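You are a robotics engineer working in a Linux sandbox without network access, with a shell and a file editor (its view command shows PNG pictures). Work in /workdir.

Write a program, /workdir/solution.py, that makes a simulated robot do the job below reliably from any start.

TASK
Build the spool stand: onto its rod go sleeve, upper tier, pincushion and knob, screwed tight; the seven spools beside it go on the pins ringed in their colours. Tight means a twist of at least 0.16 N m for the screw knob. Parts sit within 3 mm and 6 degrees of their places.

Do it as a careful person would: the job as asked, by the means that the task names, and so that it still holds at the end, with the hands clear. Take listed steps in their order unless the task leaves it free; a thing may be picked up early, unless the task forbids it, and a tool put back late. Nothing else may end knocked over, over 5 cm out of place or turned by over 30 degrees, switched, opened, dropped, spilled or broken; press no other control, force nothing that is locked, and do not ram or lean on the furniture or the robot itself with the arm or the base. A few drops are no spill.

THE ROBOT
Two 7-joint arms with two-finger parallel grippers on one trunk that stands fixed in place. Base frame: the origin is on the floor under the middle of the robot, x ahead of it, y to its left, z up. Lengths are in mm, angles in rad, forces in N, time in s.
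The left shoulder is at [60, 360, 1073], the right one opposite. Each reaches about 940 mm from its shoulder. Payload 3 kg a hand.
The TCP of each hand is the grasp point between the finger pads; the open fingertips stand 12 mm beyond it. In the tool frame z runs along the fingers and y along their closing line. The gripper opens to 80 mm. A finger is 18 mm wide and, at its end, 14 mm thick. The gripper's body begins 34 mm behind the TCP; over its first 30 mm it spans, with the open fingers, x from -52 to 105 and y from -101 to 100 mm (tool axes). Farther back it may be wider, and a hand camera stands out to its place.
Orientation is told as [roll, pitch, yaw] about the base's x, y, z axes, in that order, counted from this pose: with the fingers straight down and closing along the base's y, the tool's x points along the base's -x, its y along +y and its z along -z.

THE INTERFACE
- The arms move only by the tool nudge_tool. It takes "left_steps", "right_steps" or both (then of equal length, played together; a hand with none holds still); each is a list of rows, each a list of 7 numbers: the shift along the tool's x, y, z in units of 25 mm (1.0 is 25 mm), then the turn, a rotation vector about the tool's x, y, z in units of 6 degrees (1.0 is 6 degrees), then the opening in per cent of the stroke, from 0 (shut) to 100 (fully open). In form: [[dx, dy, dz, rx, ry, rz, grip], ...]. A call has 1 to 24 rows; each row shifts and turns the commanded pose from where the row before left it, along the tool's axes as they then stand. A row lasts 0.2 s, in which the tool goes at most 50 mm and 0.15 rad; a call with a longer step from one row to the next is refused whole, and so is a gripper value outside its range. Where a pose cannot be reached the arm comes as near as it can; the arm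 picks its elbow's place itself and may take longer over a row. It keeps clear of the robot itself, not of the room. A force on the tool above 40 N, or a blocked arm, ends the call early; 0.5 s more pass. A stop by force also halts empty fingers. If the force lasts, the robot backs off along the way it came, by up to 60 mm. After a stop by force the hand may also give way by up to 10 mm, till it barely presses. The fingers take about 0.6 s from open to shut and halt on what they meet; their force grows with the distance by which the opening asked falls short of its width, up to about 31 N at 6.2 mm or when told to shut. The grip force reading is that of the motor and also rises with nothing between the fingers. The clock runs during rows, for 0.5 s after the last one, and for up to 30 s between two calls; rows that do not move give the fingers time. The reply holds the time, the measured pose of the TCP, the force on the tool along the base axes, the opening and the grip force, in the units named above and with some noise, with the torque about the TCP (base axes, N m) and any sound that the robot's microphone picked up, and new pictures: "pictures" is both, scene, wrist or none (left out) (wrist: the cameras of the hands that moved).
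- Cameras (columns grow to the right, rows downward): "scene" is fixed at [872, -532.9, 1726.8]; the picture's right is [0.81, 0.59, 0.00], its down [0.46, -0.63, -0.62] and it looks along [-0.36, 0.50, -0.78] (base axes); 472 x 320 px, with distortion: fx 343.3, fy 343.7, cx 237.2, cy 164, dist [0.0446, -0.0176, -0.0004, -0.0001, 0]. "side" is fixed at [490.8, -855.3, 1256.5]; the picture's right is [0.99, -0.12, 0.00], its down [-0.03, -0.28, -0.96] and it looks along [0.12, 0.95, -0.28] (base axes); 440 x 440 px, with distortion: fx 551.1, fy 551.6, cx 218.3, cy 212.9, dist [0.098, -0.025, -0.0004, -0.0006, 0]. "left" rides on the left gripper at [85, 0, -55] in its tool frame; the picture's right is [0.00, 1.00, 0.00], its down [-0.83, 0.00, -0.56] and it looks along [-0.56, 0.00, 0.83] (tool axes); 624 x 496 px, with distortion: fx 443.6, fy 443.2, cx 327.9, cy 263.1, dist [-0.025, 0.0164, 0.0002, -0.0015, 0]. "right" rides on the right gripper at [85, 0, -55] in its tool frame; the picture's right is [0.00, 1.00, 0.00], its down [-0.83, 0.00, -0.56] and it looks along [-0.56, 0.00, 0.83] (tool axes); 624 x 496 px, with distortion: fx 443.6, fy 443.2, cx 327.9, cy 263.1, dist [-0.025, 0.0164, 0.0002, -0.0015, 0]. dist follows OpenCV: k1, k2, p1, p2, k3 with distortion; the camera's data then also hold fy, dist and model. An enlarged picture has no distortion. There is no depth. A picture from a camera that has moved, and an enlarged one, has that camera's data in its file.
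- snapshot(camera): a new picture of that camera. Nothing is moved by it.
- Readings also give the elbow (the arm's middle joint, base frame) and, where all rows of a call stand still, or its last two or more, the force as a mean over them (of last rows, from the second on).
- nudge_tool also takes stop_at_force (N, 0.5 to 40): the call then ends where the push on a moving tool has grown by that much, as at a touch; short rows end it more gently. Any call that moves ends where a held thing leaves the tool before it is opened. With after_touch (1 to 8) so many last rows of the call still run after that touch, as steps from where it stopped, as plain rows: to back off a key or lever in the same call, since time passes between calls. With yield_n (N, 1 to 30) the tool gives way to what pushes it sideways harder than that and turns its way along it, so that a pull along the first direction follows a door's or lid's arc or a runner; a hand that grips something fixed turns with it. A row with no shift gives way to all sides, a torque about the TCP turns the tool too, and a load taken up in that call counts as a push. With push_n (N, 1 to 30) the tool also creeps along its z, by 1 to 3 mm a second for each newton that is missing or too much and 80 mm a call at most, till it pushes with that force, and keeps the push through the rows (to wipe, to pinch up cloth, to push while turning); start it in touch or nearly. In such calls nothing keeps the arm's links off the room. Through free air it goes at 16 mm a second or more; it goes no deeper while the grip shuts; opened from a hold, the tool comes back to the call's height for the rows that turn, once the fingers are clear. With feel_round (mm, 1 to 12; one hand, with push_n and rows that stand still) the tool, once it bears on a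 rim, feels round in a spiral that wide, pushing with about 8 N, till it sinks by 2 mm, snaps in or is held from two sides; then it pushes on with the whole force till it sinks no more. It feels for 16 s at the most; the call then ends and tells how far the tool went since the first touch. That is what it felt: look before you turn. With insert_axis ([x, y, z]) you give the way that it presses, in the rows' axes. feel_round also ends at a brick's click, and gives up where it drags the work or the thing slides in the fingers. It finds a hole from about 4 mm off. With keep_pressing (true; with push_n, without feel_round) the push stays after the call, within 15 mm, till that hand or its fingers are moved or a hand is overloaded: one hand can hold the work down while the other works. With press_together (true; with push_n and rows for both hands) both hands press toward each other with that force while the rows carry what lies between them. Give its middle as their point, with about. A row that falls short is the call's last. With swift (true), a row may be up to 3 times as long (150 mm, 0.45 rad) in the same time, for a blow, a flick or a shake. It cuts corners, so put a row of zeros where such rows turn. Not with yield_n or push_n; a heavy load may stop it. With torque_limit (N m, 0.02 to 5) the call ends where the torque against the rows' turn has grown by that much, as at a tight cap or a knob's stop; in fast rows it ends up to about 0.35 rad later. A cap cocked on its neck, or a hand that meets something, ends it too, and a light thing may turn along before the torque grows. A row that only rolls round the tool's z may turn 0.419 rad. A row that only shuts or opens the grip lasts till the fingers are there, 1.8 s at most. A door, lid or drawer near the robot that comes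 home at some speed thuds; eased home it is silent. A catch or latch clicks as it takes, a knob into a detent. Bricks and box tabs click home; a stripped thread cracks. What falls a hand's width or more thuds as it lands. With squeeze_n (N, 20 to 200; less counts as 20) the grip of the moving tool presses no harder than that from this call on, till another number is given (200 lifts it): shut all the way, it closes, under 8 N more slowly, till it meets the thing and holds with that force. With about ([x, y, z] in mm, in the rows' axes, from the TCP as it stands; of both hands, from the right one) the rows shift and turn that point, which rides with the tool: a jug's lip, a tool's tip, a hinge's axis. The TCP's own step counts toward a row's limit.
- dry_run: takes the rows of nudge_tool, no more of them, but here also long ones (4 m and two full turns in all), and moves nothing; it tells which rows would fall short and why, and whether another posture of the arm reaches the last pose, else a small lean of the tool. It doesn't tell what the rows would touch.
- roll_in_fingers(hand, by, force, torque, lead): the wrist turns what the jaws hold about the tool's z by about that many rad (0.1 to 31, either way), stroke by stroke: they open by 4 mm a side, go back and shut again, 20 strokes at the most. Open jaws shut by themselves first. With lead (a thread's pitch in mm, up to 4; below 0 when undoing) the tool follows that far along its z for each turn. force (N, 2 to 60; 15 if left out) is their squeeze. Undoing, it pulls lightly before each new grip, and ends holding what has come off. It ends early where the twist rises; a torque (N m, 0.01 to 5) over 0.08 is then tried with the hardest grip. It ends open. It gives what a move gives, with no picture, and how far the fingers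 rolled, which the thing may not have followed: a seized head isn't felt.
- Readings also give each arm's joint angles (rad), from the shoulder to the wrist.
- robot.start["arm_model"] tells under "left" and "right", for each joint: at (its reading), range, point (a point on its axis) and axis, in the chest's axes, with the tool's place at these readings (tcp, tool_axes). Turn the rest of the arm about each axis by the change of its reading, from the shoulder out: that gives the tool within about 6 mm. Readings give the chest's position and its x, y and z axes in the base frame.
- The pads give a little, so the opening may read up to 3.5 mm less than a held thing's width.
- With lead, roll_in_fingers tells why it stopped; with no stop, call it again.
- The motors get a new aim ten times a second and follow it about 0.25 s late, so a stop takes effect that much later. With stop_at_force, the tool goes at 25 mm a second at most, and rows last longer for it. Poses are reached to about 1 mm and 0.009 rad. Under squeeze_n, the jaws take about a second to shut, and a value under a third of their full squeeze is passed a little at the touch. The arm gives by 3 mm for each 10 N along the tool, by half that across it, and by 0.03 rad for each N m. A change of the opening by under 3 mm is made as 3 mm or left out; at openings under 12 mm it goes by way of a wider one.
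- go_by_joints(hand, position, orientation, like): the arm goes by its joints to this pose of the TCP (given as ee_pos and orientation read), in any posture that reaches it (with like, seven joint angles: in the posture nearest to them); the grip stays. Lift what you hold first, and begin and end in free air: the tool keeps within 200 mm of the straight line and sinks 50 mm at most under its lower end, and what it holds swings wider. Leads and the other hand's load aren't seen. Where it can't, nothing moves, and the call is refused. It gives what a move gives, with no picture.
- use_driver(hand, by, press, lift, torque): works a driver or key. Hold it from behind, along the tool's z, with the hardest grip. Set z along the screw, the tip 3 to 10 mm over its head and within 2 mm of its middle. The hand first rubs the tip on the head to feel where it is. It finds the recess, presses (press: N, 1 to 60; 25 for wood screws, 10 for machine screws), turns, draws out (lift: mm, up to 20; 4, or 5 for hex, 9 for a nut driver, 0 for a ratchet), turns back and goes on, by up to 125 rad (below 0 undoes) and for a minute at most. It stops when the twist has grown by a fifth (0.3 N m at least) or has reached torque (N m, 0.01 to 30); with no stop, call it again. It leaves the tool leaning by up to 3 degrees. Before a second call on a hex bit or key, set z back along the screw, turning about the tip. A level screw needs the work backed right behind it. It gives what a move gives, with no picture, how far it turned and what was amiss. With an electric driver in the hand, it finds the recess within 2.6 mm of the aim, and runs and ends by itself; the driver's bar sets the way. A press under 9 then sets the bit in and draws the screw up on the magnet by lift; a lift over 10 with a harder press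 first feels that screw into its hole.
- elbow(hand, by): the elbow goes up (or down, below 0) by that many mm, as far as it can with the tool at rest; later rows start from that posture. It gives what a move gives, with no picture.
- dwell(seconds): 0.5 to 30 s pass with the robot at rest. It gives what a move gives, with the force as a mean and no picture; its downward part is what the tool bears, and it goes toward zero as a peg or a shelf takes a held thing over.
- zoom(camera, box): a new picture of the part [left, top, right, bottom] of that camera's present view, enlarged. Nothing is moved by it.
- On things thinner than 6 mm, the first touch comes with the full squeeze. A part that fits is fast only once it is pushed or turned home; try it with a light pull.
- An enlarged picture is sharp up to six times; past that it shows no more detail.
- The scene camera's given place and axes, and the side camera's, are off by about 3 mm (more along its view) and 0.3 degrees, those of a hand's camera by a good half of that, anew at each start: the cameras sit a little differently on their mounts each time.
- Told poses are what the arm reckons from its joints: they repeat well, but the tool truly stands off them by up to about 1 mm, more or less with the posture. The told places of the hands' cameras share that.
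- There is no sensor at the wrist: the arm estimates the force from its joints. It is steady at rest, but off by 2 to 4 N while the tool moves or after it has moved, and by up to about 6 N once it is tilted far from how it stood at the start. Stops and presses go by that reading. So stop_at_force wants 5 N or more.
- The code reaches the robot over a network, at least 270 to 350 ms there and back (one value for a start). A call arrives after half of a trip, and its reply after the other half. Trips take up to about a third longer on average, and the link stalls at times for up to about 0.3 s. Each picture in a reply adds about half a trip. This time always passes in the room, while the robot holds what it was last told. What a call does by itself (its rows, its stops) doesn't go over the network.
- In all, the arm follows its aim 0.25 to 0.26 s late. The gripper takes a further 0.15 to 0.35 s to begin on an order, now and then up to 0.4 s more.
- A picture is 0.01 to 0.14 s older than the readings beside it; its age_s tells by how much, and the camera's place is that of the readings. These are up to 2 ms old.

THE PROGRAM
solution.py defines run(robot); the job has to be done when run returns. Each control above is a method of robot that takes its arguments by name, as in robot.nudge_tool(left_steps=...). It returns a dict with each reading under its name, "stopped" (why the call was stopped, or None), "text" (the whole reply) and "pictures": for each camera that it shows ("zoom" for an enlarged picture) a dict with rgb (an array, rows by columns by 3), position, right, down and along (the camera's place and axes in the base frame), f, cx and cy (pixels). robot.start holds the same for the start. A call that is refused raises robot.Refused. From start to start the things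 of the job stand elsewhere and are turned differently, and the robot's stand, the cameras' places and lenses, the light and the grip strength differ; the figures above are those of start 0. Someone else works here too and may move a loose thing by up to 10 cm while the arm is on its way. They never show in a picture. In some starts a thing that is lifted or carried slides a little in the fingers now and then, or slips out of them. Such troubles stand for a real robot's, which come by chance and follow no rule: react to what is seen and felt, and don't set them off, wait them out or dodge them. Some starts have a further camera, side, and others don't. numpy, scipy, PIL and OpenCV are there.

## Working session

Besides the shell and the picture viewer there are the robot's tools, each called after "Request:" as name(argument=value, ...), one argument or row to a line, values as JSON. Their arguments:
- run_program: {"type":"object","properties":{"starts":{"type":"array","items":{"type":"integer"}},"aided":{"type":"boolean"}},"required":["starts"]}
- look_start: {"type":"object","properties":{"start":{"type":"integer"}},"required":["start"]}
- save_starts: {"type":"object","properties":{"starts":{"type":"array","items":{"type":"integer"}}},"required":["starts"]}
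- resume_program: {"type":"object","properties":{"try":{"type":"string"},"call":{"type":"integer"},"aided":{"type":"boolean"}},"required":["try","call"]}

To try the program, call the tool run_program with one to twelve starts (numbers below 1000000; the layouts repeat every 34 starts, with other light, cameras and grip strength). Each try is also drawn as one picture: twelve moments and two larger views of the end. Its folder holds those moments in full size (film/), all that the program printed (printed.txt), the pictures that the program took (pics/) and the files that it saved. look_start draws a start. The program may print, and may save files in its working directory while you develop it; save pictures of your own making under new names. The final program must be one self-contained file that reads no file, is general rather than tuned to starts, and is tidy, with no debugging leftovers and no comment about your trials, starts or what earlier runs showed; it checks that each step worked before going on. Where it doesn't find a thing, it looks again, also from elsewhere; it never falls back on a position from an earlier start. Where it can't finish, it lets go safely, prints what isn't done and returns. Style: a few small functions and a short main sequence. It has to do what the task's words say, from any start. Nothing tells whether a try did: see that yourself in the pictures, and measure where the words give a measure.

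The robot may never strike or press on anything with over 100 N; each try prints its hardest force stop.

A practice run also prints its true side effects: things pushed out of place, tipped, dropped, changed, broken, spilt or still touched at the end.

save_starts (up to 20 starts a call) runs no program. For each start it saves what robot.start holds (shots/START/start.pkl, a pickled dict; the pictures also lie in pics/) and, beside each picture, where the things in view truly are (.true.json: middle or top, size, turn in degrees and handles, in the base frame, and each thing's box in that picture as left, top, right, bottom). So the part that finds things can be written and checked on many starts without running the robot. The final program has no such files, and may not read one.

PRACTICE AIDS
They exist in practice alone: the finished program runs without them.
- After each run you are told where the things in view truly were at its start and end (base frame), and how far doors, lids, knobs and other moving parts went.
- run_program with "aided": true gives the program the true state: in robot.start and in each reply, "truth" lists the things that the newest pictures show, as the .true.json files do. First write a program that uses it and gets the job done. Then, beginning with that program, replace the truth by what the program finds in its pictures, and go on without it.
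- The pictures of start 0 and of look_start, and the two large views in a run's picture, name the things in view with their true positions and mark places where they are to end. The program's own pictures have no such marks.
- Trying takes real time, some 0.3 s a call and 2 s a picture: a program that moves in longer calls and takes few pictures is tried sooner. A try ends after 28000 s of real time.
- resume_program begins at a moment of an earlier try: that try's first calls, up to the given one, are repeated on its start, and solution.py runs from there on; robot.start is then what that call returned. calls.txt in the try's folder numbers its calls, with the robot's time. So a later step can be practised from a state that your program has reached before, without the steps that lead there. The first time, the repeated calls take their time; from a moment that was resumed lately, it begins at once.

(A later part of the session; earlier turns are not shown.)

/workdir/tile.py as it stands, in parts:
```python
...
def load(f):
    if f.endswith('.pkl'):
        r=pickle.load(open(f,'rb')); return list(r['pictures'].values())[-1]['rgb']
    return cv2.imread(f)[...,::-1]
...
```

Request:
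run_program(
  starts=[0,21,9,20,30,16],
  aided=true,
)

```text
start 0: the program ran to its end; ended at 31 s after 16 calls; force stops 0; side effects: none; picture: runs/009_start0/film.png
truly, at the start (base frame, mm): spool stand base middle [690.0, 30.0, 996.0], turned -90.0 degrees; brass sleeve middle [565.0, -236.0, 937.0], turned -67.0 degrees; upper tier middle [697.0, -151.0, 940.0], turned -145.0 degrees; pincushion middle [658.0, -355.0, 921.0], turned -8.0 degrees; red cotton spool middle [597.0, 172.0, 932.0], turned -151.0 degrees; blue cotton spool middle [727.0, 160.0, 932.0], turned -106.0 degrees; yellow cotton spool middle [671.0, 282.0, 932.0], turned -108.0 degrees; white cotton spool middle [878.0, -5.0, 932.0], turned 139.0 degrees; green cotton spool middle [773.0, 238.0, 932.0], turned 57.0 degrees; orange cotton spool middle [579.0, 80.0, 932.0], turned -56.0 degrees; purple cotton spool middle [787.0, 141.0, 932.0], turned 72.0 degrees; screw knob middle [799.0, 47.0, 919.0], turned 61.0 degrees; vacuum pump knob middle [920.0, 130.0, 1103.0], slid to -0.0 (shut 0.0, open 42.0); bobbin winder crank middle [825.0, 380.0, 961.0], turned to 0.0 degrees (shut 0.0, open 360.0); vacuum treat jar lid middle [918.0, 130.0, 1035.0], turned to -0.0 degrees (shut 0.0, open 100.0); vacuum release button middle [920.0, 92.0, 1035.0], slid to -0.0 (shut 0.0, open 3.0)
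truly, at the end (base frame, mm): spool stand base middle [690.0, 30.0, 996.0], turned -90.0 degrees; brass sleeve middle [565.0, -236.0, 937.0], turned -67.0 degrees; upper tier middle [697.0, -151.0, 940.0], turned -145.0 degrees; pincushion middle [658.0, -355.0, 921.0], turned -8.0 degrees; red cotton spool middle [597.0, 172.0, 932.0], turned -151.0 degrees; blue cotton spool middle [727.0, 160.0, 932.0], turned -106.0 degrees; yellow cotton spool middle [671.0, 282.0, 932.0], turned -108.0 degrees; white cotton spool middle [878.0, -5.0, 932.0], turned 139.0 degrees; green cotton spool middle [773.0, 238.0, 932.0], turned 57.0 degrees; orange cotton spool middle [579.0, 80.0, 932.0], turned -56.0 degrees; purple cotton spool middle [787.0, 141.0, 932.0], turned 72.0 degrees; screw knob middle [799.0, 47.0, 919.0], turned 61.0 degrees
truly, parts that move: vacuum pump knob slides from 0 (shut) to 42 (open) mm: -0 at the start, -0 to -0 on the way, -0 at the end; bobbin winder crank turns from 0 (shut) to 360 (open) degrees: 0 at the start, 0 to 0 on the way, 0 at the end; vacuum treat jar lid turns from 0 (shut) to 100 (open) degrees: -0 at the start, -0 to -0 on the way, -0 at the end; vacuum release button slides from 0 (shut) to 3 (open) mm: -0 at the start, -0 to -0 on the way, -0 at the end; winder bobbin cup turns from 0 (shut) to 360 (open) degrees: 0 at the start, 0 to 0 on the way, 0 at the end; tester contact slides from 0 (shut) to 22 (open) mm: -0 at the start, -0 to -0 on the way, -0 at the end

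start 21: the program ran to its end; ended at 36 s after 16 calls; force stops 0; side effects: none; picture: runs/009_start21/film.png
truly, at the start (base frame, mm): spool stand base middle [504.0, 408.0, 996.0], turned 125.0 degrees; brass sleeve middle [409.0, 476.0, 937.0], turned 25.0 degrees; upper tier middle [639.0, 313.0, 940.0], turned -48.0 degrees; pincushion middle [698.0, 171.0, 921.0], turned 5.0 degrees; red cotton spool middle [383.0, 513.0, 932.0], turned 144.0 degrees; blue cotton spool middle [575.0, 593.0, 932.0], turned 53.0 degrees; yellow cotton spool middle [304.0, 528.0, 932.0], turned -64.0 degrees; white cotton spool middle [512.0, 579.0, 932.0], turned 57.0 degrees; green cotton spool middle [252.0, 691.0, 932.0], turned -55.0 degrees; orange cotton spool middle [339.0, 468.0, 932.0], turned 83.0 degrees; purple cotton spool middle [407.0, 611.0, 932.0], turned -67.0 degrees; screw knob middle [713.0, 395.0, 919.0], turned -21.0 degrees; vacuum pump knob middle [629.0, 672.0, 1103.0], slid to -0.0 (shut 0.0, open 42.0); vacuum treat jar lid middle [628.0, 671.0, 1035.0], turned to -0.0 degrees (shut 0.0, open 100.0); vacuum release button middle [656.0, 645.0, 1035.0], slid to -0.0 (shut 0.0, open 3.0); vacuum treat jar middle [634.0, 677.0, 969.0], turned -45.0 degrees
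truly, at the end (base frame, mm): spool stand base middle [504.0, 408.0, 996.0], turned 125.0 degrees; brass sleeve middle [409.0, 476.0, 937.0], turned 25.0 degrees; upper tier middle [639.0, 313.0, 940.0], turned -48.0 degrees; pincushion middle [698.0, 171.0, 921.0], turned 5.0 degrees; red cotton spool middle [383.0, 513.0, 932.0], turned 144.0 degrees; blue cotton spool middle [575.0, 593.0, 932.0], turned 53.0 degrees; yellow cotton spool middle [304.0, 528.0, 932.0], turned -64.0 degrees; white cotton spool middle [512.0, 579.0, 932.0], turned 57.0 degrees; green cotton spool middle [252.0, 691.0, 932.0], turned -55.0 degrees; orange cotton spool middle [339.0, 468.0, 932.0], turned 83.0 degrees; purple cotton spool middle [407.0, 611.0, 932.0], turned -67.0 degrees; screw knob middle [713.0, 395.0, 919.0], turned -21.0 degrees; vacuum pump knob middle [629.0, 672.0, 1103.0], slid to -0.0 (shut 0.0, open 42.0); vacuum release button middle [656.0, 645.0, 1035.0], slid to -0.0 (shut 0.0, open 3.0); vacuum treat jar lid middle [628.0, 671.0, 1035.0], turned to -0.0 degrees (shut 0.0, open 100.0)
truly, parts that move: vacuum pump knob slides from 0 (shut) to 42 (open) mm: -0 at the start, -0 to -0 on the way, -0 at the end; vacuum treat jar lid turns from 0 (shut) to 100 (open) degrees: -0 at the start, -0 to -0 on the way, -0 at the end; vacuum release button slides from 0 (shut) to 3 (open) mm: -0 at the start, -0 to -0 on the way, -0 at the end; bobbin winder crank turns from 0 (shut) to 360 (open) degrees: 0 at the start, 0 to 0 on the way, 0 at the end; winder bobbin cup turns from 0 (shut) to 360 (open) degrees: 0 at the start, 0 to 0 on the way, 0 at the end; tester contact slides from 0 (shut) to 22 (open) mm: -0 at the start, -0 to -0 on the way, -0 at the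 end

start 9: the program ran to its end; ended at 32 s after 16 calls; force stops 0; side effects: none; picture: runs/009_start9/film.png
truly, at the start (base frame, mm): spool stand base middle [803.0, -115.0, 996.0], turned -160.0 degrees; brass sleeve middle [633.0, -423.0, 937.0], turned -48.0 degrees; upper tier middle [791.0, -308.0, 940.0], turned 91.0 degrees; pincushion middle [639.0, -232.0, 921.0], turned 91.0 degrees; red cotton spool middle [642.0, -8.0, 932.0], turned 89.0 degrees; blue cotton spool middle [711.0, 6.0, 932.0], turned -179.0 degrees; yellow cotton spool middle [639.0, 175.0, 932.0], turned 163.0 degrees; white cotton spool middle [830.0, 61.0, 932.0], turned 177.0 degrees; green cotton spool middle [677.0, 106.0, 932.0], turned -132.0 degrees; orange cotton spool middle [632.0, -68.0, 932.0], turned 2.0 degrees; purple cotton spool middle [740.0, 86.0, 932.0], turned 169.0 degrees; screw knob middle [669.0, -348.0, 919.0], turned 44.0 degrees
truly, at the end (base frame, mm): spool stand base middle [803.0, -115.0, 996.0], turned -160.0 degrees; brass sleeve middle [633.0, -423.0, 937.0], turned -48.0 degrees; upper tier middle [791.0, -308.0, 940.0], turned 91.0 degrees; pincushion middle [639.0, -232.0, 921.0], turned 91.0 degrees; red cotton spool middle [642.0, -8.0, 932.0], turned 89.0 degrees; blue cotton spool middle [711.0, 6.0, 932.0], turned -179.0 degrees; yellow cotton spool middle [639.0, 175.0, 932.0], turned 163.0 degrees; white cotton spool middle [830.0, 61.0, 932.0], turned 177.0 degrees; green cotton spool middle [677.0, 106.0, 932.0], turned -132.0 degrees; orange cotton spool middle [632.0, -68.0, 932.0], turned 2.0 degrees; purple cotton spool middle [740.0, 86.0, 932.0], turned 169.0 degrees; screw knob middle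 [669.0, -348.0, 919.0], turned 44.0 degrees
truly, parts that move: bobbin winder crank turns from 0 (shut) to 360 (open) degrees: 0 at the start, 0 to 0 on the way, 0 at the end; vacuum pump knob slides from 0 (shut) to 42 (open) mm: -0 at the start, -0 to -0 on the way, -0 at the end; vacuum treat jar lid turns from 0 (shut) to 100 (open) degrees: -0 at the start, -0 to -0 on the way, -0 at the end; vacuum release button slides from 0 (shut) to 3 (open) mm: -0 at the start, -0 to -0 on the way, -0 at the end; tester contact slides from 0 (shut) to 22 (open) mm: -0 at the start, -0 to -0 on the way, -0 at the end

start 20: the program ran to its end; ended at 34 s after 16 calls; force stops 0; side effects: none; picture: runs/009_start20/film.png
truly, at the start (base frame, mm): spool stand base middle [725.0, -122.0, 996.0], turned -2.0 degrees; brass sleeve middle [864.0, -186.0, 937.0], turned 5.0 degrees; upper tier middle [746.0, -272.0, 940.0], turned -84.0 degrees; pincushion middle [627.0, -295.0, 921.0], turned -92.0 degrees; red cotton spool middle [637.0, 82.0, 932.0], turned 168.0 degrees; blue cotton spool middle [852.0, -129.0, 932.0], turned 20.0 degrees; yellow cotton spool middle [800.0, 244.0, 932.0], turned 135.0 degrees; white cotton spool middle [801.0, 88.0, 932.0], turned 86.0 degrees; green cotton spool middle [908.0, 95.0, 932.0], turned 130.0 degrees; orange cotton spool middle [654.0, 12.0, 932.0], turned 158.0 degrees; purple cotton spool middle [742.0, 32.0, 932.0], turned 94.0 degrees; screw knob middle [731.0, -395.0, 919.0], turned 75.0 degrees; bobbin winder crank middle [875.0, 230.0, 961.0], turned to 0.0 degrees (shut 0.0, open 360.0)
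truly, at the end (base frame, mm): spool stand base middle [725.0, -122.0, 996.0], turned -2.0 degrees; brass sleeve middle [864.0, -186.0, 937.0], turned 5.0 degrees; upper tier middle [746.0, -272.0, 940.0], turned -84.0 degrees; pincushion middle [627.0, -295.0, 921.0], turned -92.0 degrees; red cotton spool middle [637.0, 82.0, 932.0], turned 168.0 degrees; blue cotton spool middle [852.0, -129.0, 932.0], turned 20.0 degrees; yellow cotton spool middle [800.0, 244.0, 932.0], turned 135.0 degrees; white cotton spool middle [801.0, 88.0, 932.0], turned 86.0 degrees; green cotton spool middle [908.0, 95.0, 932.0], turned 130.0 degrees; orange cotton spool middle [654.0, 12.0, 932.0], turned 158.0 degrees; purple cotton spool middle [742.0, 32.0, 932.0], turned 94.0 degrees; screw knob middle [731.0, -395.0, 919.0], turned 75.0 degrees
truly, parts that move: bobbin winder crank turns from 0 (shut) to 360 (open) degrees: 0 at the start, 0 to 0 on the way, 0 at the end; vacuum pump knob slides from 0 (shut) to 42 (open) mm: -0 at the start, -0 to -0 on the way, -0 at the end; vacuum treat jar lid turns from 0 (shut) to 100 (open) degrees: -0 at the start, -0 to -0 on the way, -0 at the end; vacuum release button slides from 0 (shut) to 3 (open) mm: -0 at the start, -0 to -0 on the way, -0 at the end; tester contact slides from 0 (shut) to 22 (open) mm: -0 at the start, -0 to -0 on the way, -0 at the end

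start 30: the program ran to its end; ended at 33 s after 16 calls; force stops 0; side effects: none; picture: runs/009_start30/film.png
truly, at the start (base frame, mm): spool stand base middle [763.0, -215.0, 996.0], turned -11.0 degrees; brass sleeve middle [676.0, -383.0, 937.0], turned 126.0 degrees; upper tier middle [791.0, -401.0, 940.0], turned 82.0 degrees; pincushion middle [670.0, -483.0, 921.0], turned -67.0 degrees; red cotton spool middle [617.0, 31.0, 932.0], turned -108.0 degrees; blue cotton spool middle [798.0, -89.0, 932.0], turned 24.0 degrees; yellow cotton spool middle [605.0, 203.0, 932.0], turned 162.0 degrees; white cotton spool middle [862.0, -96.0, 932.0], turned -1.0 degrees; green cotton spool middle [709.0, 174.0, 932.0], turned 56.0 degrees; orange cotton spool middle [732.0, -97.0, 932.0], turned -36.0 degrees; purple cotton spool middle [778.0, -2.0, 932.0], turned -132.0 degrees; screw knob middle [636.0, -222.0, 919.0], turned 3.0 degrees
truly, at the end (base frame, mm): spool stand base middle [763.0, -215.0, 996.0], turned -11.0 degrees; brass sleeve middle [676.0, -383.0, 937.0], turned 126.0 degrees; upper tier middle [791.0, -401.0, 940.0], turned 82.0 degrees; pincushion middle [670.0, -483.0, 921.0], turned -67.0 degrees; red cotton spool middle [617.0, 31.0, 932.0], turned -108.0 degrees; blue cotton spool middle [798.0, -89.0, 932.0], turned 24.0 degrees; yellow cotton spool middle [605.0, 203.0, 932.0], turned 162.0 degrees; white cotton spool middle [862.0, -96.0, 932.0], turned -1.0 degrees; green cotton spool middle [709.0, 174.0, 932.0], turned 56.0 degrees; orange cotton spool middle [732.0, -97.0, 932.0], turned -36.0 degrees; purple cotton spool middle [778.0, -2.0, 932.0], turned -132.0 degrees; screw knob middle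 [636.0, -222.0, 919.0], turned 3.0 degrees
truly, parts that move: bobbin winder crank turns from 0 (shut) to 360 (open) degrees: 0 at the start, 0 to 0 on the way, 0 at the end; vacuum pump knob slides from 0 (shut) to 42 (open) mm: -0 at the start, -0 to -0 on the way, -0 at the end; winder bobbin cup turns from 0 (shut) to 360 (open) degrees: 0 at the start, 0 to 0 on the way, 0 at the end; vacuum treat jar lid turns from 0 (shut) to 100 (open) degrees: -0 at the start, -0 to -0 on the way, -0 at the end; vacuum release button slides from 0 (shut) to 3 (open) mm: -0 at the start, -0 to -0 on the way, -0 at the end

start 16: the program ran to its end; ended at 37 s after 16 calls; force stops 0; side effects: none; picture: runs/009_start16/film.png
truly, at the start (base frame, mm): spool stand base middle [750.0, -34.0, 996.0], turned -87.0 degrees; brass sleeve middle [725.0, -375.0, 937.0], turned 16.0 degrees; upper tier middle [771.0, -208.0, 940.0], turned -106.0 degrees; pincushion middle [629.0, -158.0, 921.0], turned -140.0 degrees; red cotton spool middle [703.0, 189.0, 932.0], turned 162.0 degrees; blue cotton spool middle [766.0, 134.0, 932.0], turned -174.0 degrees; yellow cotton spool middle [767.0, 187.0, 932.0], turned 77.0 degrees; white cotton spool middle [834.0, 241.0, 932.0], turned -34.0 degrees; green cotton spool middle [816.0, 355.0, 932.0], turned -133.0 degrees; orange cotton spool middle [633.0, 66.0, 932.0], turned -156.0 degrees; purple cotton spool middle [726.0, 260.0, 932.0], turned -24.0 degrees; screw knob middle [895.0, -67.0, 919.0], turned 168.0 degrees; tester contact middle [910.0, -216.0, 943.0], slid to -0.0 (shut 0.0, open 22.0); cell tester middle [930.0, -180.0, 926.0], turned -90.0 degrees; thread reel middle [920.0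, -330.0, 936.0], turned -90.0 degrees
truly, at the end (base frame, mm): spool stand base middle [750.0, -34.0, 996.0], turned -87.0 degrees; brass sleeve middle [725.0, -375.0, 937.0], turned 16.0 degrees; upper tier middle [771.0, -208.0, 940.0], turned -106.0 degrees; pincushion middle [629.0, -158.0, 921.0], turned -140.0 degrees; red cotton spool middle [703.0, 189.0, 932.0], turned 162.0 degrees; blue cotton spool middle [766.0, 134.0, 932.0], turned -174.0 degrees; yellow cotton spool middle [767.0, 187.0, 932.0], turned 77.0 degrees; white cotton spool middle [834.0, 241.0, 932.0], turned -34.0 degrees; green cotton spool middle [816.0, 355.0, 932.0], turned -133.0 degrees; orange cotton spool middle [633.0, 66.0, 932.0], turned -156.0 degrees; purple cotton spool middle [726.0, 260.0, 932.0], turned -24.0 degrees; screw knob middle [895.0, -67.0, 919.0], turned 168.0 degrees
truly, parts that move: tester contact slides from 0 (shut) to 22 (open) mm: -0 at the start, -0 to -0 on the way, -0 at the end; bobbin winder crank turns from 0 (shut) to 360 (open) degrees: 0 at the start, 0 to 0 on the way, 0 at the end; vacuum pump knob slides from 0 (shut) to 42 (open) mm: -0 at the start, -0 to -0 on the way, -0 at the end; vacuum treat jar lid turns from 0 (shut) to 100 (open) degrees: -0 at the start, -0 to -0 on the way, -0 at the end; vacuum release button slides from 0 (shut) to 3 (open) mm: -0 at the start, -0 to -0 on the way, -0 at the end
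```

```bash
cd /workdir; ls runs
```

```text
003_start0
004_start0
005_start0
006_start0
007_start0
008_start8
009_start0
009_start16
009_start20
009_start21
009_start30
009_start9
```

```bash
cd /workdir; ls; cat src/a_head.py src/b_kin.py src/c_arm.py
```

```text
common.py
e1.py
feas.py
geo.py
lib.py
mk.sh
mont.py
pics
runs
shots
solution.py
src
start0
tile.py
v
"""Builds the spool stand.

Both hand cameras survey the counter. Each part is then moved by a grip that is planned
against a model of the arm and of everything seen, lined up by eye, lowered under a
force guard and checked in its seat. Lengths are in mm, angles in degrees unless noted.
"""
from dataclasses import dataclass, field
from itertools import permutations

import cv2
import numpy as np
from scipy import ndimage
from scipy.optimize import linear_sum_assignment
from scipy.spatial.transform import Rotation

UP = np.array([0.0, 0.0, 1.0])
POINTING_DOWN = np.diag([-1.0, 1.0, -1.0])
HANDS = ("left", "right")


# ---------------------------------------------------------------- poses and kinematics
# A pose is [x, y, z, yaw, tilt]. The closing line stays level; the tilt swings the
# fingers away from the camera's side (above 0) or toward it (below 0).

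def heading(yaw):
    """Level unit vectors at these bearings."""
    a = np.radians(yaw)
    return np.stack([np.cos(a), np.sin(a), np.zeros_like(a)], -1)


def bearing(v):
    return np.degrees(np.arctan2(v[..., 1], v[..., 0]))


def wrap(angle):
    return (angle + 180.0) % 360.0 - 180.0


def tool_axes(poses):
    """Rotation matrices of the tool at these poses."""
    poses = np.asarray(poses, float)
    ahead, tilt = heading(poses[..., 3]), np.radians(poses[..., 4:5])
    sin, cos = np.sin(tilt), np.cos(tilt)
    return np.stack([-cos * ahead - sin * UP, np.cross(UP, ahead), sin * ahead - cos * UP], -1)


def steps_between(a, b, stride, turn):
    gap = np.abs(np.asarray(b) - a)
    return int(max(1, np.ceil(np.max(np.linalg.norm(gap[..., :3], axis=-1)) / stride),
                   np.ceil(np.max(np.linalg.norm(gap[..., 3:], axis=-1)) / turn)))


class Kinematics:
    """One arm's joint chain; every method works on a batch of postures."""

    def __init__(self, model, chest):
        self.at = np.array(model["at"])
        self.low, self.high = np.array(model["range"]).T
        self.points = np.array(model["point"]) + chest
        self.axes = np.array(model["axis"]) / np.linalg.norm(model["axis"], axis=1)[:, None]
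        self.tcp = np.array(model["tcp"]) + chest
        self.tool = np.array(model["tool_axes"]).T
        self.shoulder = self.points[0]

    def forward(self, q):
        """TCP, tool axes, joint points and joint axes."""
        turn, shift = np.tile(np.eye(3), (len(q), 1, 1)), np.zeros((len(q), 3))
        points, axes = [], []
        for point, axis, angle in zip(self.points, self.axes, (q - self.at).T):
            points.append(turn @ point + shift)
            axes.append(turn @ axis)
            skew, angle = np.cross(np.eye(3), axis), angle[:, None, None]
            turn = turn @ (np.eye(3) + np.sin(angle) * skew + (1 - np.cos(angle)) * (skew @ skew))
            shift = points[-1] - turn @ point
        return turn @ self.tcp + shift, turn @ self.tool, np.stack(points, 1), np.stack(axes, 1)

    def track(self, q, poses, rounds=2):
        """Postures at the poses by least joint motion, as the arm moves, and the miss in mm."""
        goal = tool_axes(poses)
        for left in range(rounds, -1, -1):
            tcp, tool, points, axes = self.forward(q)
            error = np.concatenate([(poses[:, :3] - tcp) / 1000,
                                    0.5 * np.cross(tool, goal, axis=1).sum(2)], 1)
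            if not left:
                return q, 1000 * np.linalg.norm(error * [1, 1, 1, 0.2, 0.2, 0.2], axis=1)
            jacobian = np.concatenate([np.cross(axes, (tcp[:, None] - points) / 1000), axes], 2)
            gram = jacobian.transpose(0, 2, 1) @ jacobian + 2e-5 * np.eye(6)
            step = (jacobian @ np.linalg.solve(gram, error[..., None]))[..., 0]
            q = q + step * np.minimum(1, 0.35 / (np.abs(step).max(1, keepdims=True) + 1e-9))

    def follow(self, q, start, end, stride=45.0, turn=14.0):
        """Yields pose, posture and ease (below 0: out of reach) along straight moves."""
        count = steps_between(start, end, stride, turn)
        for i in range(1, count + 1):
            poses = start + (end - start) * i / count
            q, miss = self.track(q, poses, 4 if i == count else 2)
            yield poses, q, np.where(miss < (1 if i == count else 12), self.ease(q), -1.0)

    def ease(self, q):
        """Radians to spare before a joint limit or a stretched elbow."""
        spare = np.minimum(q - self.low, self.high - q).min(1) - 0.06
        return np.minimum(spare, q[:, 3] - 0.6)

    def spheres(self, q):
        """Centres and radii of balls that cover the wrist and forearm."""
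        tcp, tool, points, axes = self.forward(q)
        wrist, across, back = points[:, 4], axes[:, 5], -tool[:, :, 2]
        forearm = axes[:, 4] * np.sign(np.sum(axes[:, 4] * (points[:, 3] - wrist), 1))[:, None]
        balls = [(tcp + back * d, 47) for d in (165, 205, 235)]
        balls += [(wrist + forearm * d, 58) for d in (0, 70, 150, 230, 310, 384)]
        balls += [(wrist + forearm * d + across * s, 48) for d in (0, 90) for s in (-70, 70)]
        return np.stack([c for c, _ in balls], 1), np.array([r for _, r in balls], float)


# ---------------------------------------------------------------- clearance

def outline(corners, y_from, y_to, spacing=4.0):
    """Bars [x, z, y_from, y_to] along the tool's y that trace a line in its x-z plane."""
    bars = []
    for a, b in zip(corners[:-1], corners[1:]):
        count = int(np.ceil(np.hypot(b[0] - a[0], b[1] - a[1]) / spacing))
        bars += [[x, z, y_from, y_to] for x, z in np.linspace(a, b, count, endpoint=False)]
    return bars + [[*corners[-1], y_from, y_to]]


HAND_BODY = np.array(
    outline([(-31, -107), (-25, -70), (-19, -34), (19, -34), (25, -70), (31, -107)], -102, 102, 6)
    + outline([(-52, -82), (-52, -45), (-22, -45)], -17, 17, 5)
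    + outline([(87, -82), (109, -70), (95, -48), (74, -62), (87, -82)], -13, 13, 7)
    + outline([(78, -70), (28, -87)], -6, 6, 6)
    + outline([(-44, -150), (-44, -108)], -20, 20, 14) + outline([(44, -150), (44, -108)], -20, 20, 14)
    + outline([(-33, -145), (-33, -108), (33, -108), (33, -145)], -92, 100, 22))


def finger_bars(opening):
    half = opening / 2
    tip, root = [(-9, -9), (-9, 12), (9, 12), (9, -9)], [(-10, -34), (-10, -16), (10, -16), (10, -34)]
    return np.array(outline(tip, half, half + 15, 7) + outline(tip, -half - 15, -half, 7)
                    + outline(root, half + 6, half + 26, 10) + outline(root, -half - 26, -half - 6, 10))


def gap(beside, above):
    """Distance to a post from the level gap to its side and the height over its top."""
    return np.where((beside > 0) & (above > 0), np.hypot(beside, above), np.maximum(beside, above))


def bars_clearance(bars, poses, posts):
    """Least distance from the bars, at each pose, to upright posts [x, y, radius, top]."""
    poses, posts = poses.astype(np.float32), np.asarray(posts, np.float32).reshape(-1, 4)
    x, z, y_from, y_to = bars.astype(np.float32).T
    tilt, yaw = np.radians(poses[:, 4:5]), np.radians(poses[:, 3:4])
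    ahead = z * np.sin(tilt) - x * np.cos(tilt)
    height = poses[:, 2:3] - z * np.cos(tilt) - x * np.sin(tilt)
    least = np.full(len(poses), 99.0)
    for px, py, radius, top in posts:
        dx, dy = px - poses[:, 0:1], py - poses[:, 1:2]
        near = np.flatnonzero(np.hypot(dx, dy)[:, 0] < radius + 200)
        forward, side = (dx * np.cos(yaw) + dy * np.sin(yaw))[near], (dy * np.cos(yaw) - dx * np.sin(yaw))[near]
        beside = np.hypot(ahead[near] - forward, side - np.clip(side, y_from, y_to)) - radius
        least[near] = np.minimum(least[near], gap(beside, height[near] - top).min(1, initial=99))
    return least


def balls_clearance(centres, radii, posts):
    posts = np.asarray(posts, float).reshape(-1, 4)
    beside = np.linalg.norm(centres[:, :, None, :2] - posts[:, :2], axis=3) - posts[:, 2]
    return (gap(beside, centres[:, :, None, 2] - posts[:, 3]) - radii[:, None]).min((1, 2), initial=99)


# ---------------------------------------------------------------- driving the arms

class Setback(Exception):
    """A step did not work; the scene has to be looked at again."""


class Arm:
    """Moves one arm and keeps track of the pose that it has been told to hold."""

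    def __init__(self, robot, hand):
        self.robot, self.hand, self.reply = robot, hand, robot.start
        self.kin = Kinematics(robot.start["arm_model"][hand], np.array(robot.start["chest position"]))
        self.rest_posture = np.array([0.0, -0.45, 0.0, 2.0, 0.0, 1.59, 0.0])
        self.rest = np.array([*self.kin.forward(self.rest_posture[None])[0][0], 0.0, 0.0])
        self.opening, self.lens_shift, self.load = 80.0, np.zeros(3), None
        self.aim = np.zeros(5)
        self.adopt_pose()

    def read(self, name):
        return np.array(self.reply[f"{self.hand}_{name}"], float)

    def axes(self):
        return Rotation.from_euler("xyz", self.read("orientation")).as_matrix() @ POINTING_DOWN

    def adopt_pose(self, turned=0.0):
        """Takes the measured pose as the one told, after the arm has moved by itself."""
        self.aim_axes = axes = self.axes()
        yaw = self.aim[3] + turned
        yaw += wrap(bearing(axes[:, 1]) - 90 - yaw)
        tilt = np.degrees(np.arctan2(axes[:, 2] @ heading(yaw), -axes[2, 2]))
        self.aim = np.array([*self.read("ee_pos"), yaw, tilt])

    def nudge(self, rows, **options):
        grip = float(np.clip(self.opening / 0.8, 0, 100))
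        steps = [[*map(float, row), grip] for row in rows]
        self.reply = self.robot.nudge_tool(**{f"{self.hand}_steps": steps}, **options)
        return self.reply["stopped"]

    def rows_to(self, poses):
        rows, place, axes = [], self.aim[:3], self.aim_axes
        for pose, next_axes in zip(poses, tool_axes(poses)):
            turn = Rotation.from_matrix(axes.T @ next_axes).as_rotvec(degrees=True)
            rows.append([*(axes.T @ (pose[:3] - place) / 25), *(turn / 6)])
            place, axes = pose[:3], next_axes
        return rows

    def move(self, *waypoints, stride=35.0, **options):
        """Goes straight from waypoint to waypoint; returns why it was stopped, or None."""
        poses, last = [], self.aim
        for point in np.array(waypoints, float):
            if not np.allclose(point, last) or len(waypoints) == 1:
                poses += list(np.linspace(last, point, steps_between(last, point, stride, 7.0) + 1)[1:])
            last = point
        for first in range(0, len(poses), 24):
            leg, start = np.array(poses[first:first + 24]), self.aim
            stopped = self.nudge(self.rows_to(leg), **options)
            self.aim, self.aim_axes = leg[-1], tool_axes(leg[-1])
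            if stopped and "row's line" in stopped:
                way = leg[-1] - start
                self.aim = start + way * ((self.read("ee_pos") - start[:3]) @ way[:3]) / (way[:3] @ way[:3])
            elif stopped or np.linalg.norm(self.read("ee_pos") - self.aim[:3]) > 6:
                self.aim = min(leg, key=lambda pose: np.linalg.norm(pose[:3] - self.read("ee_pos")))
                self.adopt_pose()
                raise Setback(f"the {self.hand} arm was held up on its way")
            if stopped:
                return stopped
        return None

    def shift(self, by, **options):
        return self.move(self.aim + [*by, 0, 0], **options)

    def set_opening(self, opening):
        self.opening = opening
        self.nudge([np.zeros(6)])

    def take_rest_posture(self):
        self.reply = self.robot.go_by_joints(hand=self.hand, position=self.rest[:3].tolist(),
                                             orientation=[0.0, 0.0, 0.0], like=self.rest_posture.tolist())
        self.aim, self.aim_axes = self.rest.copy(), tool_axes(self.rest)
```

```bash
cd /workdir; cat common.py geo.py tile.py feas.py e1.py; ls runs; ls runs/009_start0 runs/009_start0/pics | head -50
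```

```text
import json, pickle, glob, numpy as np, cv2
def truth(s):
    T={}
    for f in sorted(glob.glob(f'/workdir/shots/{s}/pics/*.true.json')):
        for t in json.load(open(f))['things']:
            T.setdefault(t['name'],t)
    return T
def start(s):
    return pickle.load(open(f'/workdir/shots/{s}/start.pkl','rb'))
def save(name,rgb):
    cv2.imwrite(name,np.ascontiguousarray(rgb[...,::-1]))
import pickle, numpy as np
from lib import project
def cam(f):
    r=pickle.load(open(f,'rb')); return list(r['pictures'].values())[-1]
def ray(c,u,v):
    d=c['along']+c['right']*(u-c['cx'])/c['f']+c['down']*(v-c['cy'])/c.get('fy',c['f']); return d/np.linalg.norm(d)
def at_z(c,u,v,z):
    d=ray(c,u,v); return c['position']+d*(z-c['position'][2])/d[2]
def tri(*obs):
    A=np.zeros((3,3)); b=np.zeros(3)
    for c,u,v in obs:
        d=ray(c,u,v); M=np.eye(3)-np.outer(d,d); A+=M; b+=M@c['position']
    return np.linalg.solve(A,b)
import sys, pickle, numpy as np, cv2
from common import save
def load(f):
    if f.endswith('.pkl'):
        r=pickle.load(open(f,'rb')); return list(r['pictures'].values())[-1]['rgb']
    return cv2.imread(f)[...,::-1]
def tile(ims,cols,h=None):
    if h: ims=[cv2.resize(i,(int(i.shape[1]*h/i.shape[0]),h),interpolation=cv2.INTER_CUBIC if i.shape[0]<h else cv2.INTER_AREA) for i in ims]
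    H=max(i.shape[0] for i in ims); W=max(i.shape[1] for i in ims)
    rows=-(-len(ims)//cols); out=np.zeros((rows*H,cols*W,3),np.uint8)
    for k,i in enumerate(ims): out[k//cols*H:k//cols*H+i.shape[0],k%cols*W:k%cols*W+i.shape[1]]=i
    return out
if __name__=='__main__':
    save(sys.argv[1],tile([load(f) for f in sys.argv[4:]],int(sys.argv[2]),int(sys.argv[3])))
import sys,time
exec(open('src/a_head.py').read()+open('src/b_kin.py').read())
from common import *
def setup(s):
    d=start(s); T=truth(s); K={h:Kinematics(d['arm_model'][h],np.array(d['chest position'])) for h in HANDS}
    return d,T,K
def home(K,h):
    k=K[h]; sg=1 if h=='left' else -1
    q=np.array([[0,-0.3,0,1.98,0,1.46,0]],float)
    p=k.forward(q)[0][0]; return q,np.array([*p,0,0])
def cands(K,h,p,tilts,posts,opening,dz=0):
    k=K[h]; q0,p0=home(K,h)
    yaws=np.arange(-110,250,10) if h=='right' else np.arange(-240,120,10)
    P=np.array([[*p,y,t] for y in yaws for t in tilts],float)
    c=bars_clearance(np.vstack([HAND_BODY,finger_bars(opening)]),P,posts)
    keep=c>2; P=P[keep]; c=c[keep]
    if not len(P): return P,c,c
    q=np.repeat(q0,len(P),0); mid=P.copy(); mid[:,2]+=dz; mid[:,:2]=P[:,:2]
    a=np.tile(p0,(len(P),1)); ease=np.full(len(P),9.)
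    for b in (mid,P):
        for _,q,e in k.follow(q,a,b): ease=np.minimum(ease,e)
        a=b
    cs,r=k.spheres(q); c=np.minimum(c,balls_clearance(cs,r,posts))
    return P,c,ease
if __name__=='__main__':
  for s in range(34):
    d,T,K=setup(s); b=T['spool stand base']; B=np.array([*b['centre'][:2],0.]); yaw=b['yaw']
    pins=[B+47*heading(yaw+45.+90*i) for i in range(4)]
    table=[[B[0],B[1],5000,910]]
    base=[[*B[:2],68,932],[*B[:2],4,1082]]
    def rep(p,tilts,posts,op,dz,need=3.5):
        out=''
        for h in HANDS:
            P,c,e=cands(K,h,p,tilts,posts,op,dz); ok=(c>need)&(e>0) if len(P) else np.array([],bool)
            out+=h[0].upper()+'%d/%d '%((ok&(P[:,4]>=0)).sum(),(ok&(P[:,4]<0)).sum()) if len(P) else h[0]+'- '
        return out
    line='%2d (%d,%d) '%(s,B[0],B[1])
    line+='sleeve '+rep(B+[0,0,978],[-70,-75,-80],table+[base[0]]+[[*p[:2],3,964] for p in pins]+[[*B[:2],4,1082]],24,160,2)+'|'
    for i,p in enumerate(pins):
        posts=table+base+[[*B[:2],7.8,986]]+[[*o[:2],16,977] for j,o in enumerate(pins) if j!=i]
        line+=' '+rep(p+[0,0,970],[0,5,10,15,20,25,30,35,40,-20,-35,-50,-60],posts,38,60)+'|'
    line+=' knob '+rep(B+[0,0,1092],[0],table,40,20)+' tier '+rep(B+[0,0,1040],[35,40,45,-35,-50],table+base,30,110,2)
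    print(line,flush=True)
import pickle
def run(robot):
    arms={h:Arm(robot,h) for h in HANDS}
    mid=bearing(sum(a.aim[:3] for a in arms.values()))
    out=[]
    for a in arms.values():
        a.move([*a.aim[:2],max(a.aim[2],1230),0,0],a.rest); a.take_rest_posture()
    for a in arms.values():
        for off,rad,tilt in [(30,500,-10),(30,640,0),(10,640,0),(10,500,-10),(-10,500,-10),(-10,640,0),(-30,640,0),(-30,500,-10)][::1 if a.hand=='left' else -1]:
            b=mid+off
            if (b>0)!=(a.hand=='left'): continue
            p=np.array([*(heading(b)*rad)[:2],1240,b,tilt])
            a.move(p,pictures='wrist'); r=a.reply
            out.append((a.hand,{k:v for k,v in r.items() if k!='pictures'},r['pictures'][a.hand]))
        a.move(a.rest); a.take_rest_posture()
    pickle.dump((robot.start,out),open('survey.pkl','wb'))
003_start0
004_start0
005_start0
006_start0
007_start0
008_start8
009_start0
009_start16
009_start20
009_start21
009_start30
009_start9
runs/009_start0:
calls.txt
film
film.png
pics
printed.txt
solution.py
survey.pkl

runs/009_start0/pics:
000_left.json
000_left.png
000_right.json
000_right.png
000_scene.json
000_scene.png
000_side.json
000_side.png
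006_left.json
006_left.png
007_left.json
007_left.png
009_left.json
009_left.png
010_left.json
010_left.png
014_right.json
014_right.png
015_right.json
015_right.png
017_right.json
017_right.png
018_right.json
018_right.png
```

```bash
cd /workdir; python tile.py v/s0.png 4 400 runs/009_start0/pics/0{06,07,09,10}_left.png runs/009_start0/pics/0{14,15,17,18}_right.png; python - <<'E'
import pickle
st,out=pickle.load(open('runs/009_start0/survey.pkl','rb'))
print(st.keys()); print(st['pictures'].keys())
h,r,p=out[0]
print(r.keys()); print({k:(v if k!='rgb' else v.shape) for k,v in p.items()})
print(r['text'])
import json
print(json.dumps(r['truth'])[:3000])
E
```

```text
dict_keys(['stopped', 'text', 'time_s', 'left_ee_pos', 'left_orientation', 'left_contact_force', 'left_ft_torque', 'left_opening', 'left_grip_force', 'left_joint angles', 'left_elbow', 'right_ee_pos', 'right_orientation', 'right_contact_force', 'right_ft_torque', 'right_opening', 'right_grip_force', 'right_joint angles', 'right_elbow', 'chest position', 'chest axes', 'truth', 'pictures', 'arm_model'])
dict_keys(['scene', 'right', 'left', 'side'])
dict_keys(['stopped', 'text', 'time_s', 'left_ee_pos', 'left_orientation', 'left_contact_force', 'left_ft_torque', 'left_opening', 'left_grip_force', 'left_joint angles', 'left_elbow', 'right_ee_pos', 'right_orientation', 'right_contact_force', 'right_ft_torque', 'right_opening', 'right_grip_force', 'right_joint angles', 'right_elbow', "left joints allow a turn about the tool's z of", 'chest position', 'chest axes', 'truth'])
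{'position': array([ 370.8,  210.6, 1308. ]), 'right': array([-0.4933,  0.8699,  0.0033]), 'down': array([0.7932, 0.4482, 0.4122]), 'along': array([ 0.3571,  0.206 , -0.9111]), 'f': 443.6, 'cx': 327.9, 'cy': 263.1, 'fy': 443.2, 'dist': array([-0.025 ,  0.0164,  0.0002, -0.0015,  0.    ]), 'model': 'radial', 'age_s': 0.042, 'rgb': (496, 624, 3)}
time_s: 9.0
left_ee_pos: [434.4, 247.0, 1240.1]
left_orientation: [0.004, 0.173, 0.516]
left_contact_force: [1.4, -0.5, -0.2]
left_ft_torque: [-0.01, 0.22, 0.0]
left_opening: 79.9
left_grip_force: 0.1
left_joint angles: [-0.009, -0.443, 0.185, 2.058, 0.183, 1.658, 0.674]
left_elbow: [-1.7, 344.2, 1393.1]
right_ee_pos: [467.7, -359.9, 1277.0]
right_orientation: [0.0, 0.0, 0.0]
right_contact_force: [-0.6, -1.2, 0.3]
right_ft_torque: [0.12, -0.07, 0.21]
right_opening: 79.9
right_grip_force: 0.0
right_joint angles: [0.019, -0.449, -0.014, 1.998, -0.005, 1.592, 0.005]
right_elbow: [-2.1, -362.1, 1394.0]
left joints allow a turn about the tool's z of: [5.76, -2.618]
chest position: [-0.0, 0.1, 1072.9]
chest axes: [[1.0, 0.0, 0.0], [0.0, 1.0, 0.0001], [0.0, -0.0001, 1.0]]
[{"name": "spool stand base", "centre": [690.0, 30.0, 996.0], "size": [136.0, 136.0, 172.0], "yaw": -90.0, "tilt": 0, "foot_top_z": [910.0, 1082.0]}, {"name": "brass sleeve", "centre": [565.0, -236.0, 937.0], "size": [16.0, 15.0, 54.0], "yaw": -67.0, "tilt": 0, "foot_top_z": [910.0, 964.0]}, {"name": "upper tier", "centre": [697.0, -151.0, 940.0], "size": [116.0, 116.0, 60.0], "yaw": -145.0, "tilt": 0, "foot_top_z": [910.0, 970.0]}, {"name": "pincushion", "centre": [658.0, -355.0, 921.0], "size": [47.0, 47.0, 22.0], "yaw": -8.0, "tilt": 0, "foot_top_z": [910.0, 932.0]}, {"name": "red cotton spool", "centre": [597.0, 172.0, 932.0], "size": [32.0, 30.0, 45.0], "yaw": -151.0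, "tilt": 0, "foot_top_z": [910.0, 955.0]}, {"name": "blue cotton spool", "centre": [727.0, 160.0, 932.0], "size": [32.0, 30.0, 45.0], "yaw": -106.0, "tilt": 0, "foot_top_z": [910.0, 955.0]}, {"name": "yellow cotton spool", "centre": [671.0, 282.0, 932.0], "size": [32.0, 30.0, 45.0], "yaw": -108.0, "tilt": 0, "foot_top_z": [910.0, 955.0]}, {"name": "white cotton spool", "centre": [878.0, -5.0, 932.0], "size": [32.0, 30.0, 45.0], "yaw": 139.0, "tilt": 0, "foot_top_z": [910.0, 955.0]}, {"name": "green cotton spool", "centre": [773.0, 238.0, 932.0], "size": [32.0, 30.0, 45.0], "yaw": 57.0, "tilt": 0, "foot_top_z": [910.0, 955.0]}, {"name": "orange cotton spool", "centre": [579.0, 80.0, 932.0], "size": [32.0, 30.0, 45.0], "yaw": -56.0, "tilt": 0, "foot_top_z": [910.0, 955.0]}, {"name": "purple cotton spool", "centre": [787.0, 141.0, 932.0], "size": [32.0, 30.0, 45.0], "yaw": 72.0, "tilt": 0, "foot_top_z": [910.0, 955.0]}, {"name": "screw knob", "centre": [799.0, 47.0, 919.0], "size": [30.0, 30.0, 19.0], "yaw": 61.0, "tilt": 0, "foot_top_z": [910.0, 929.0]}]
```

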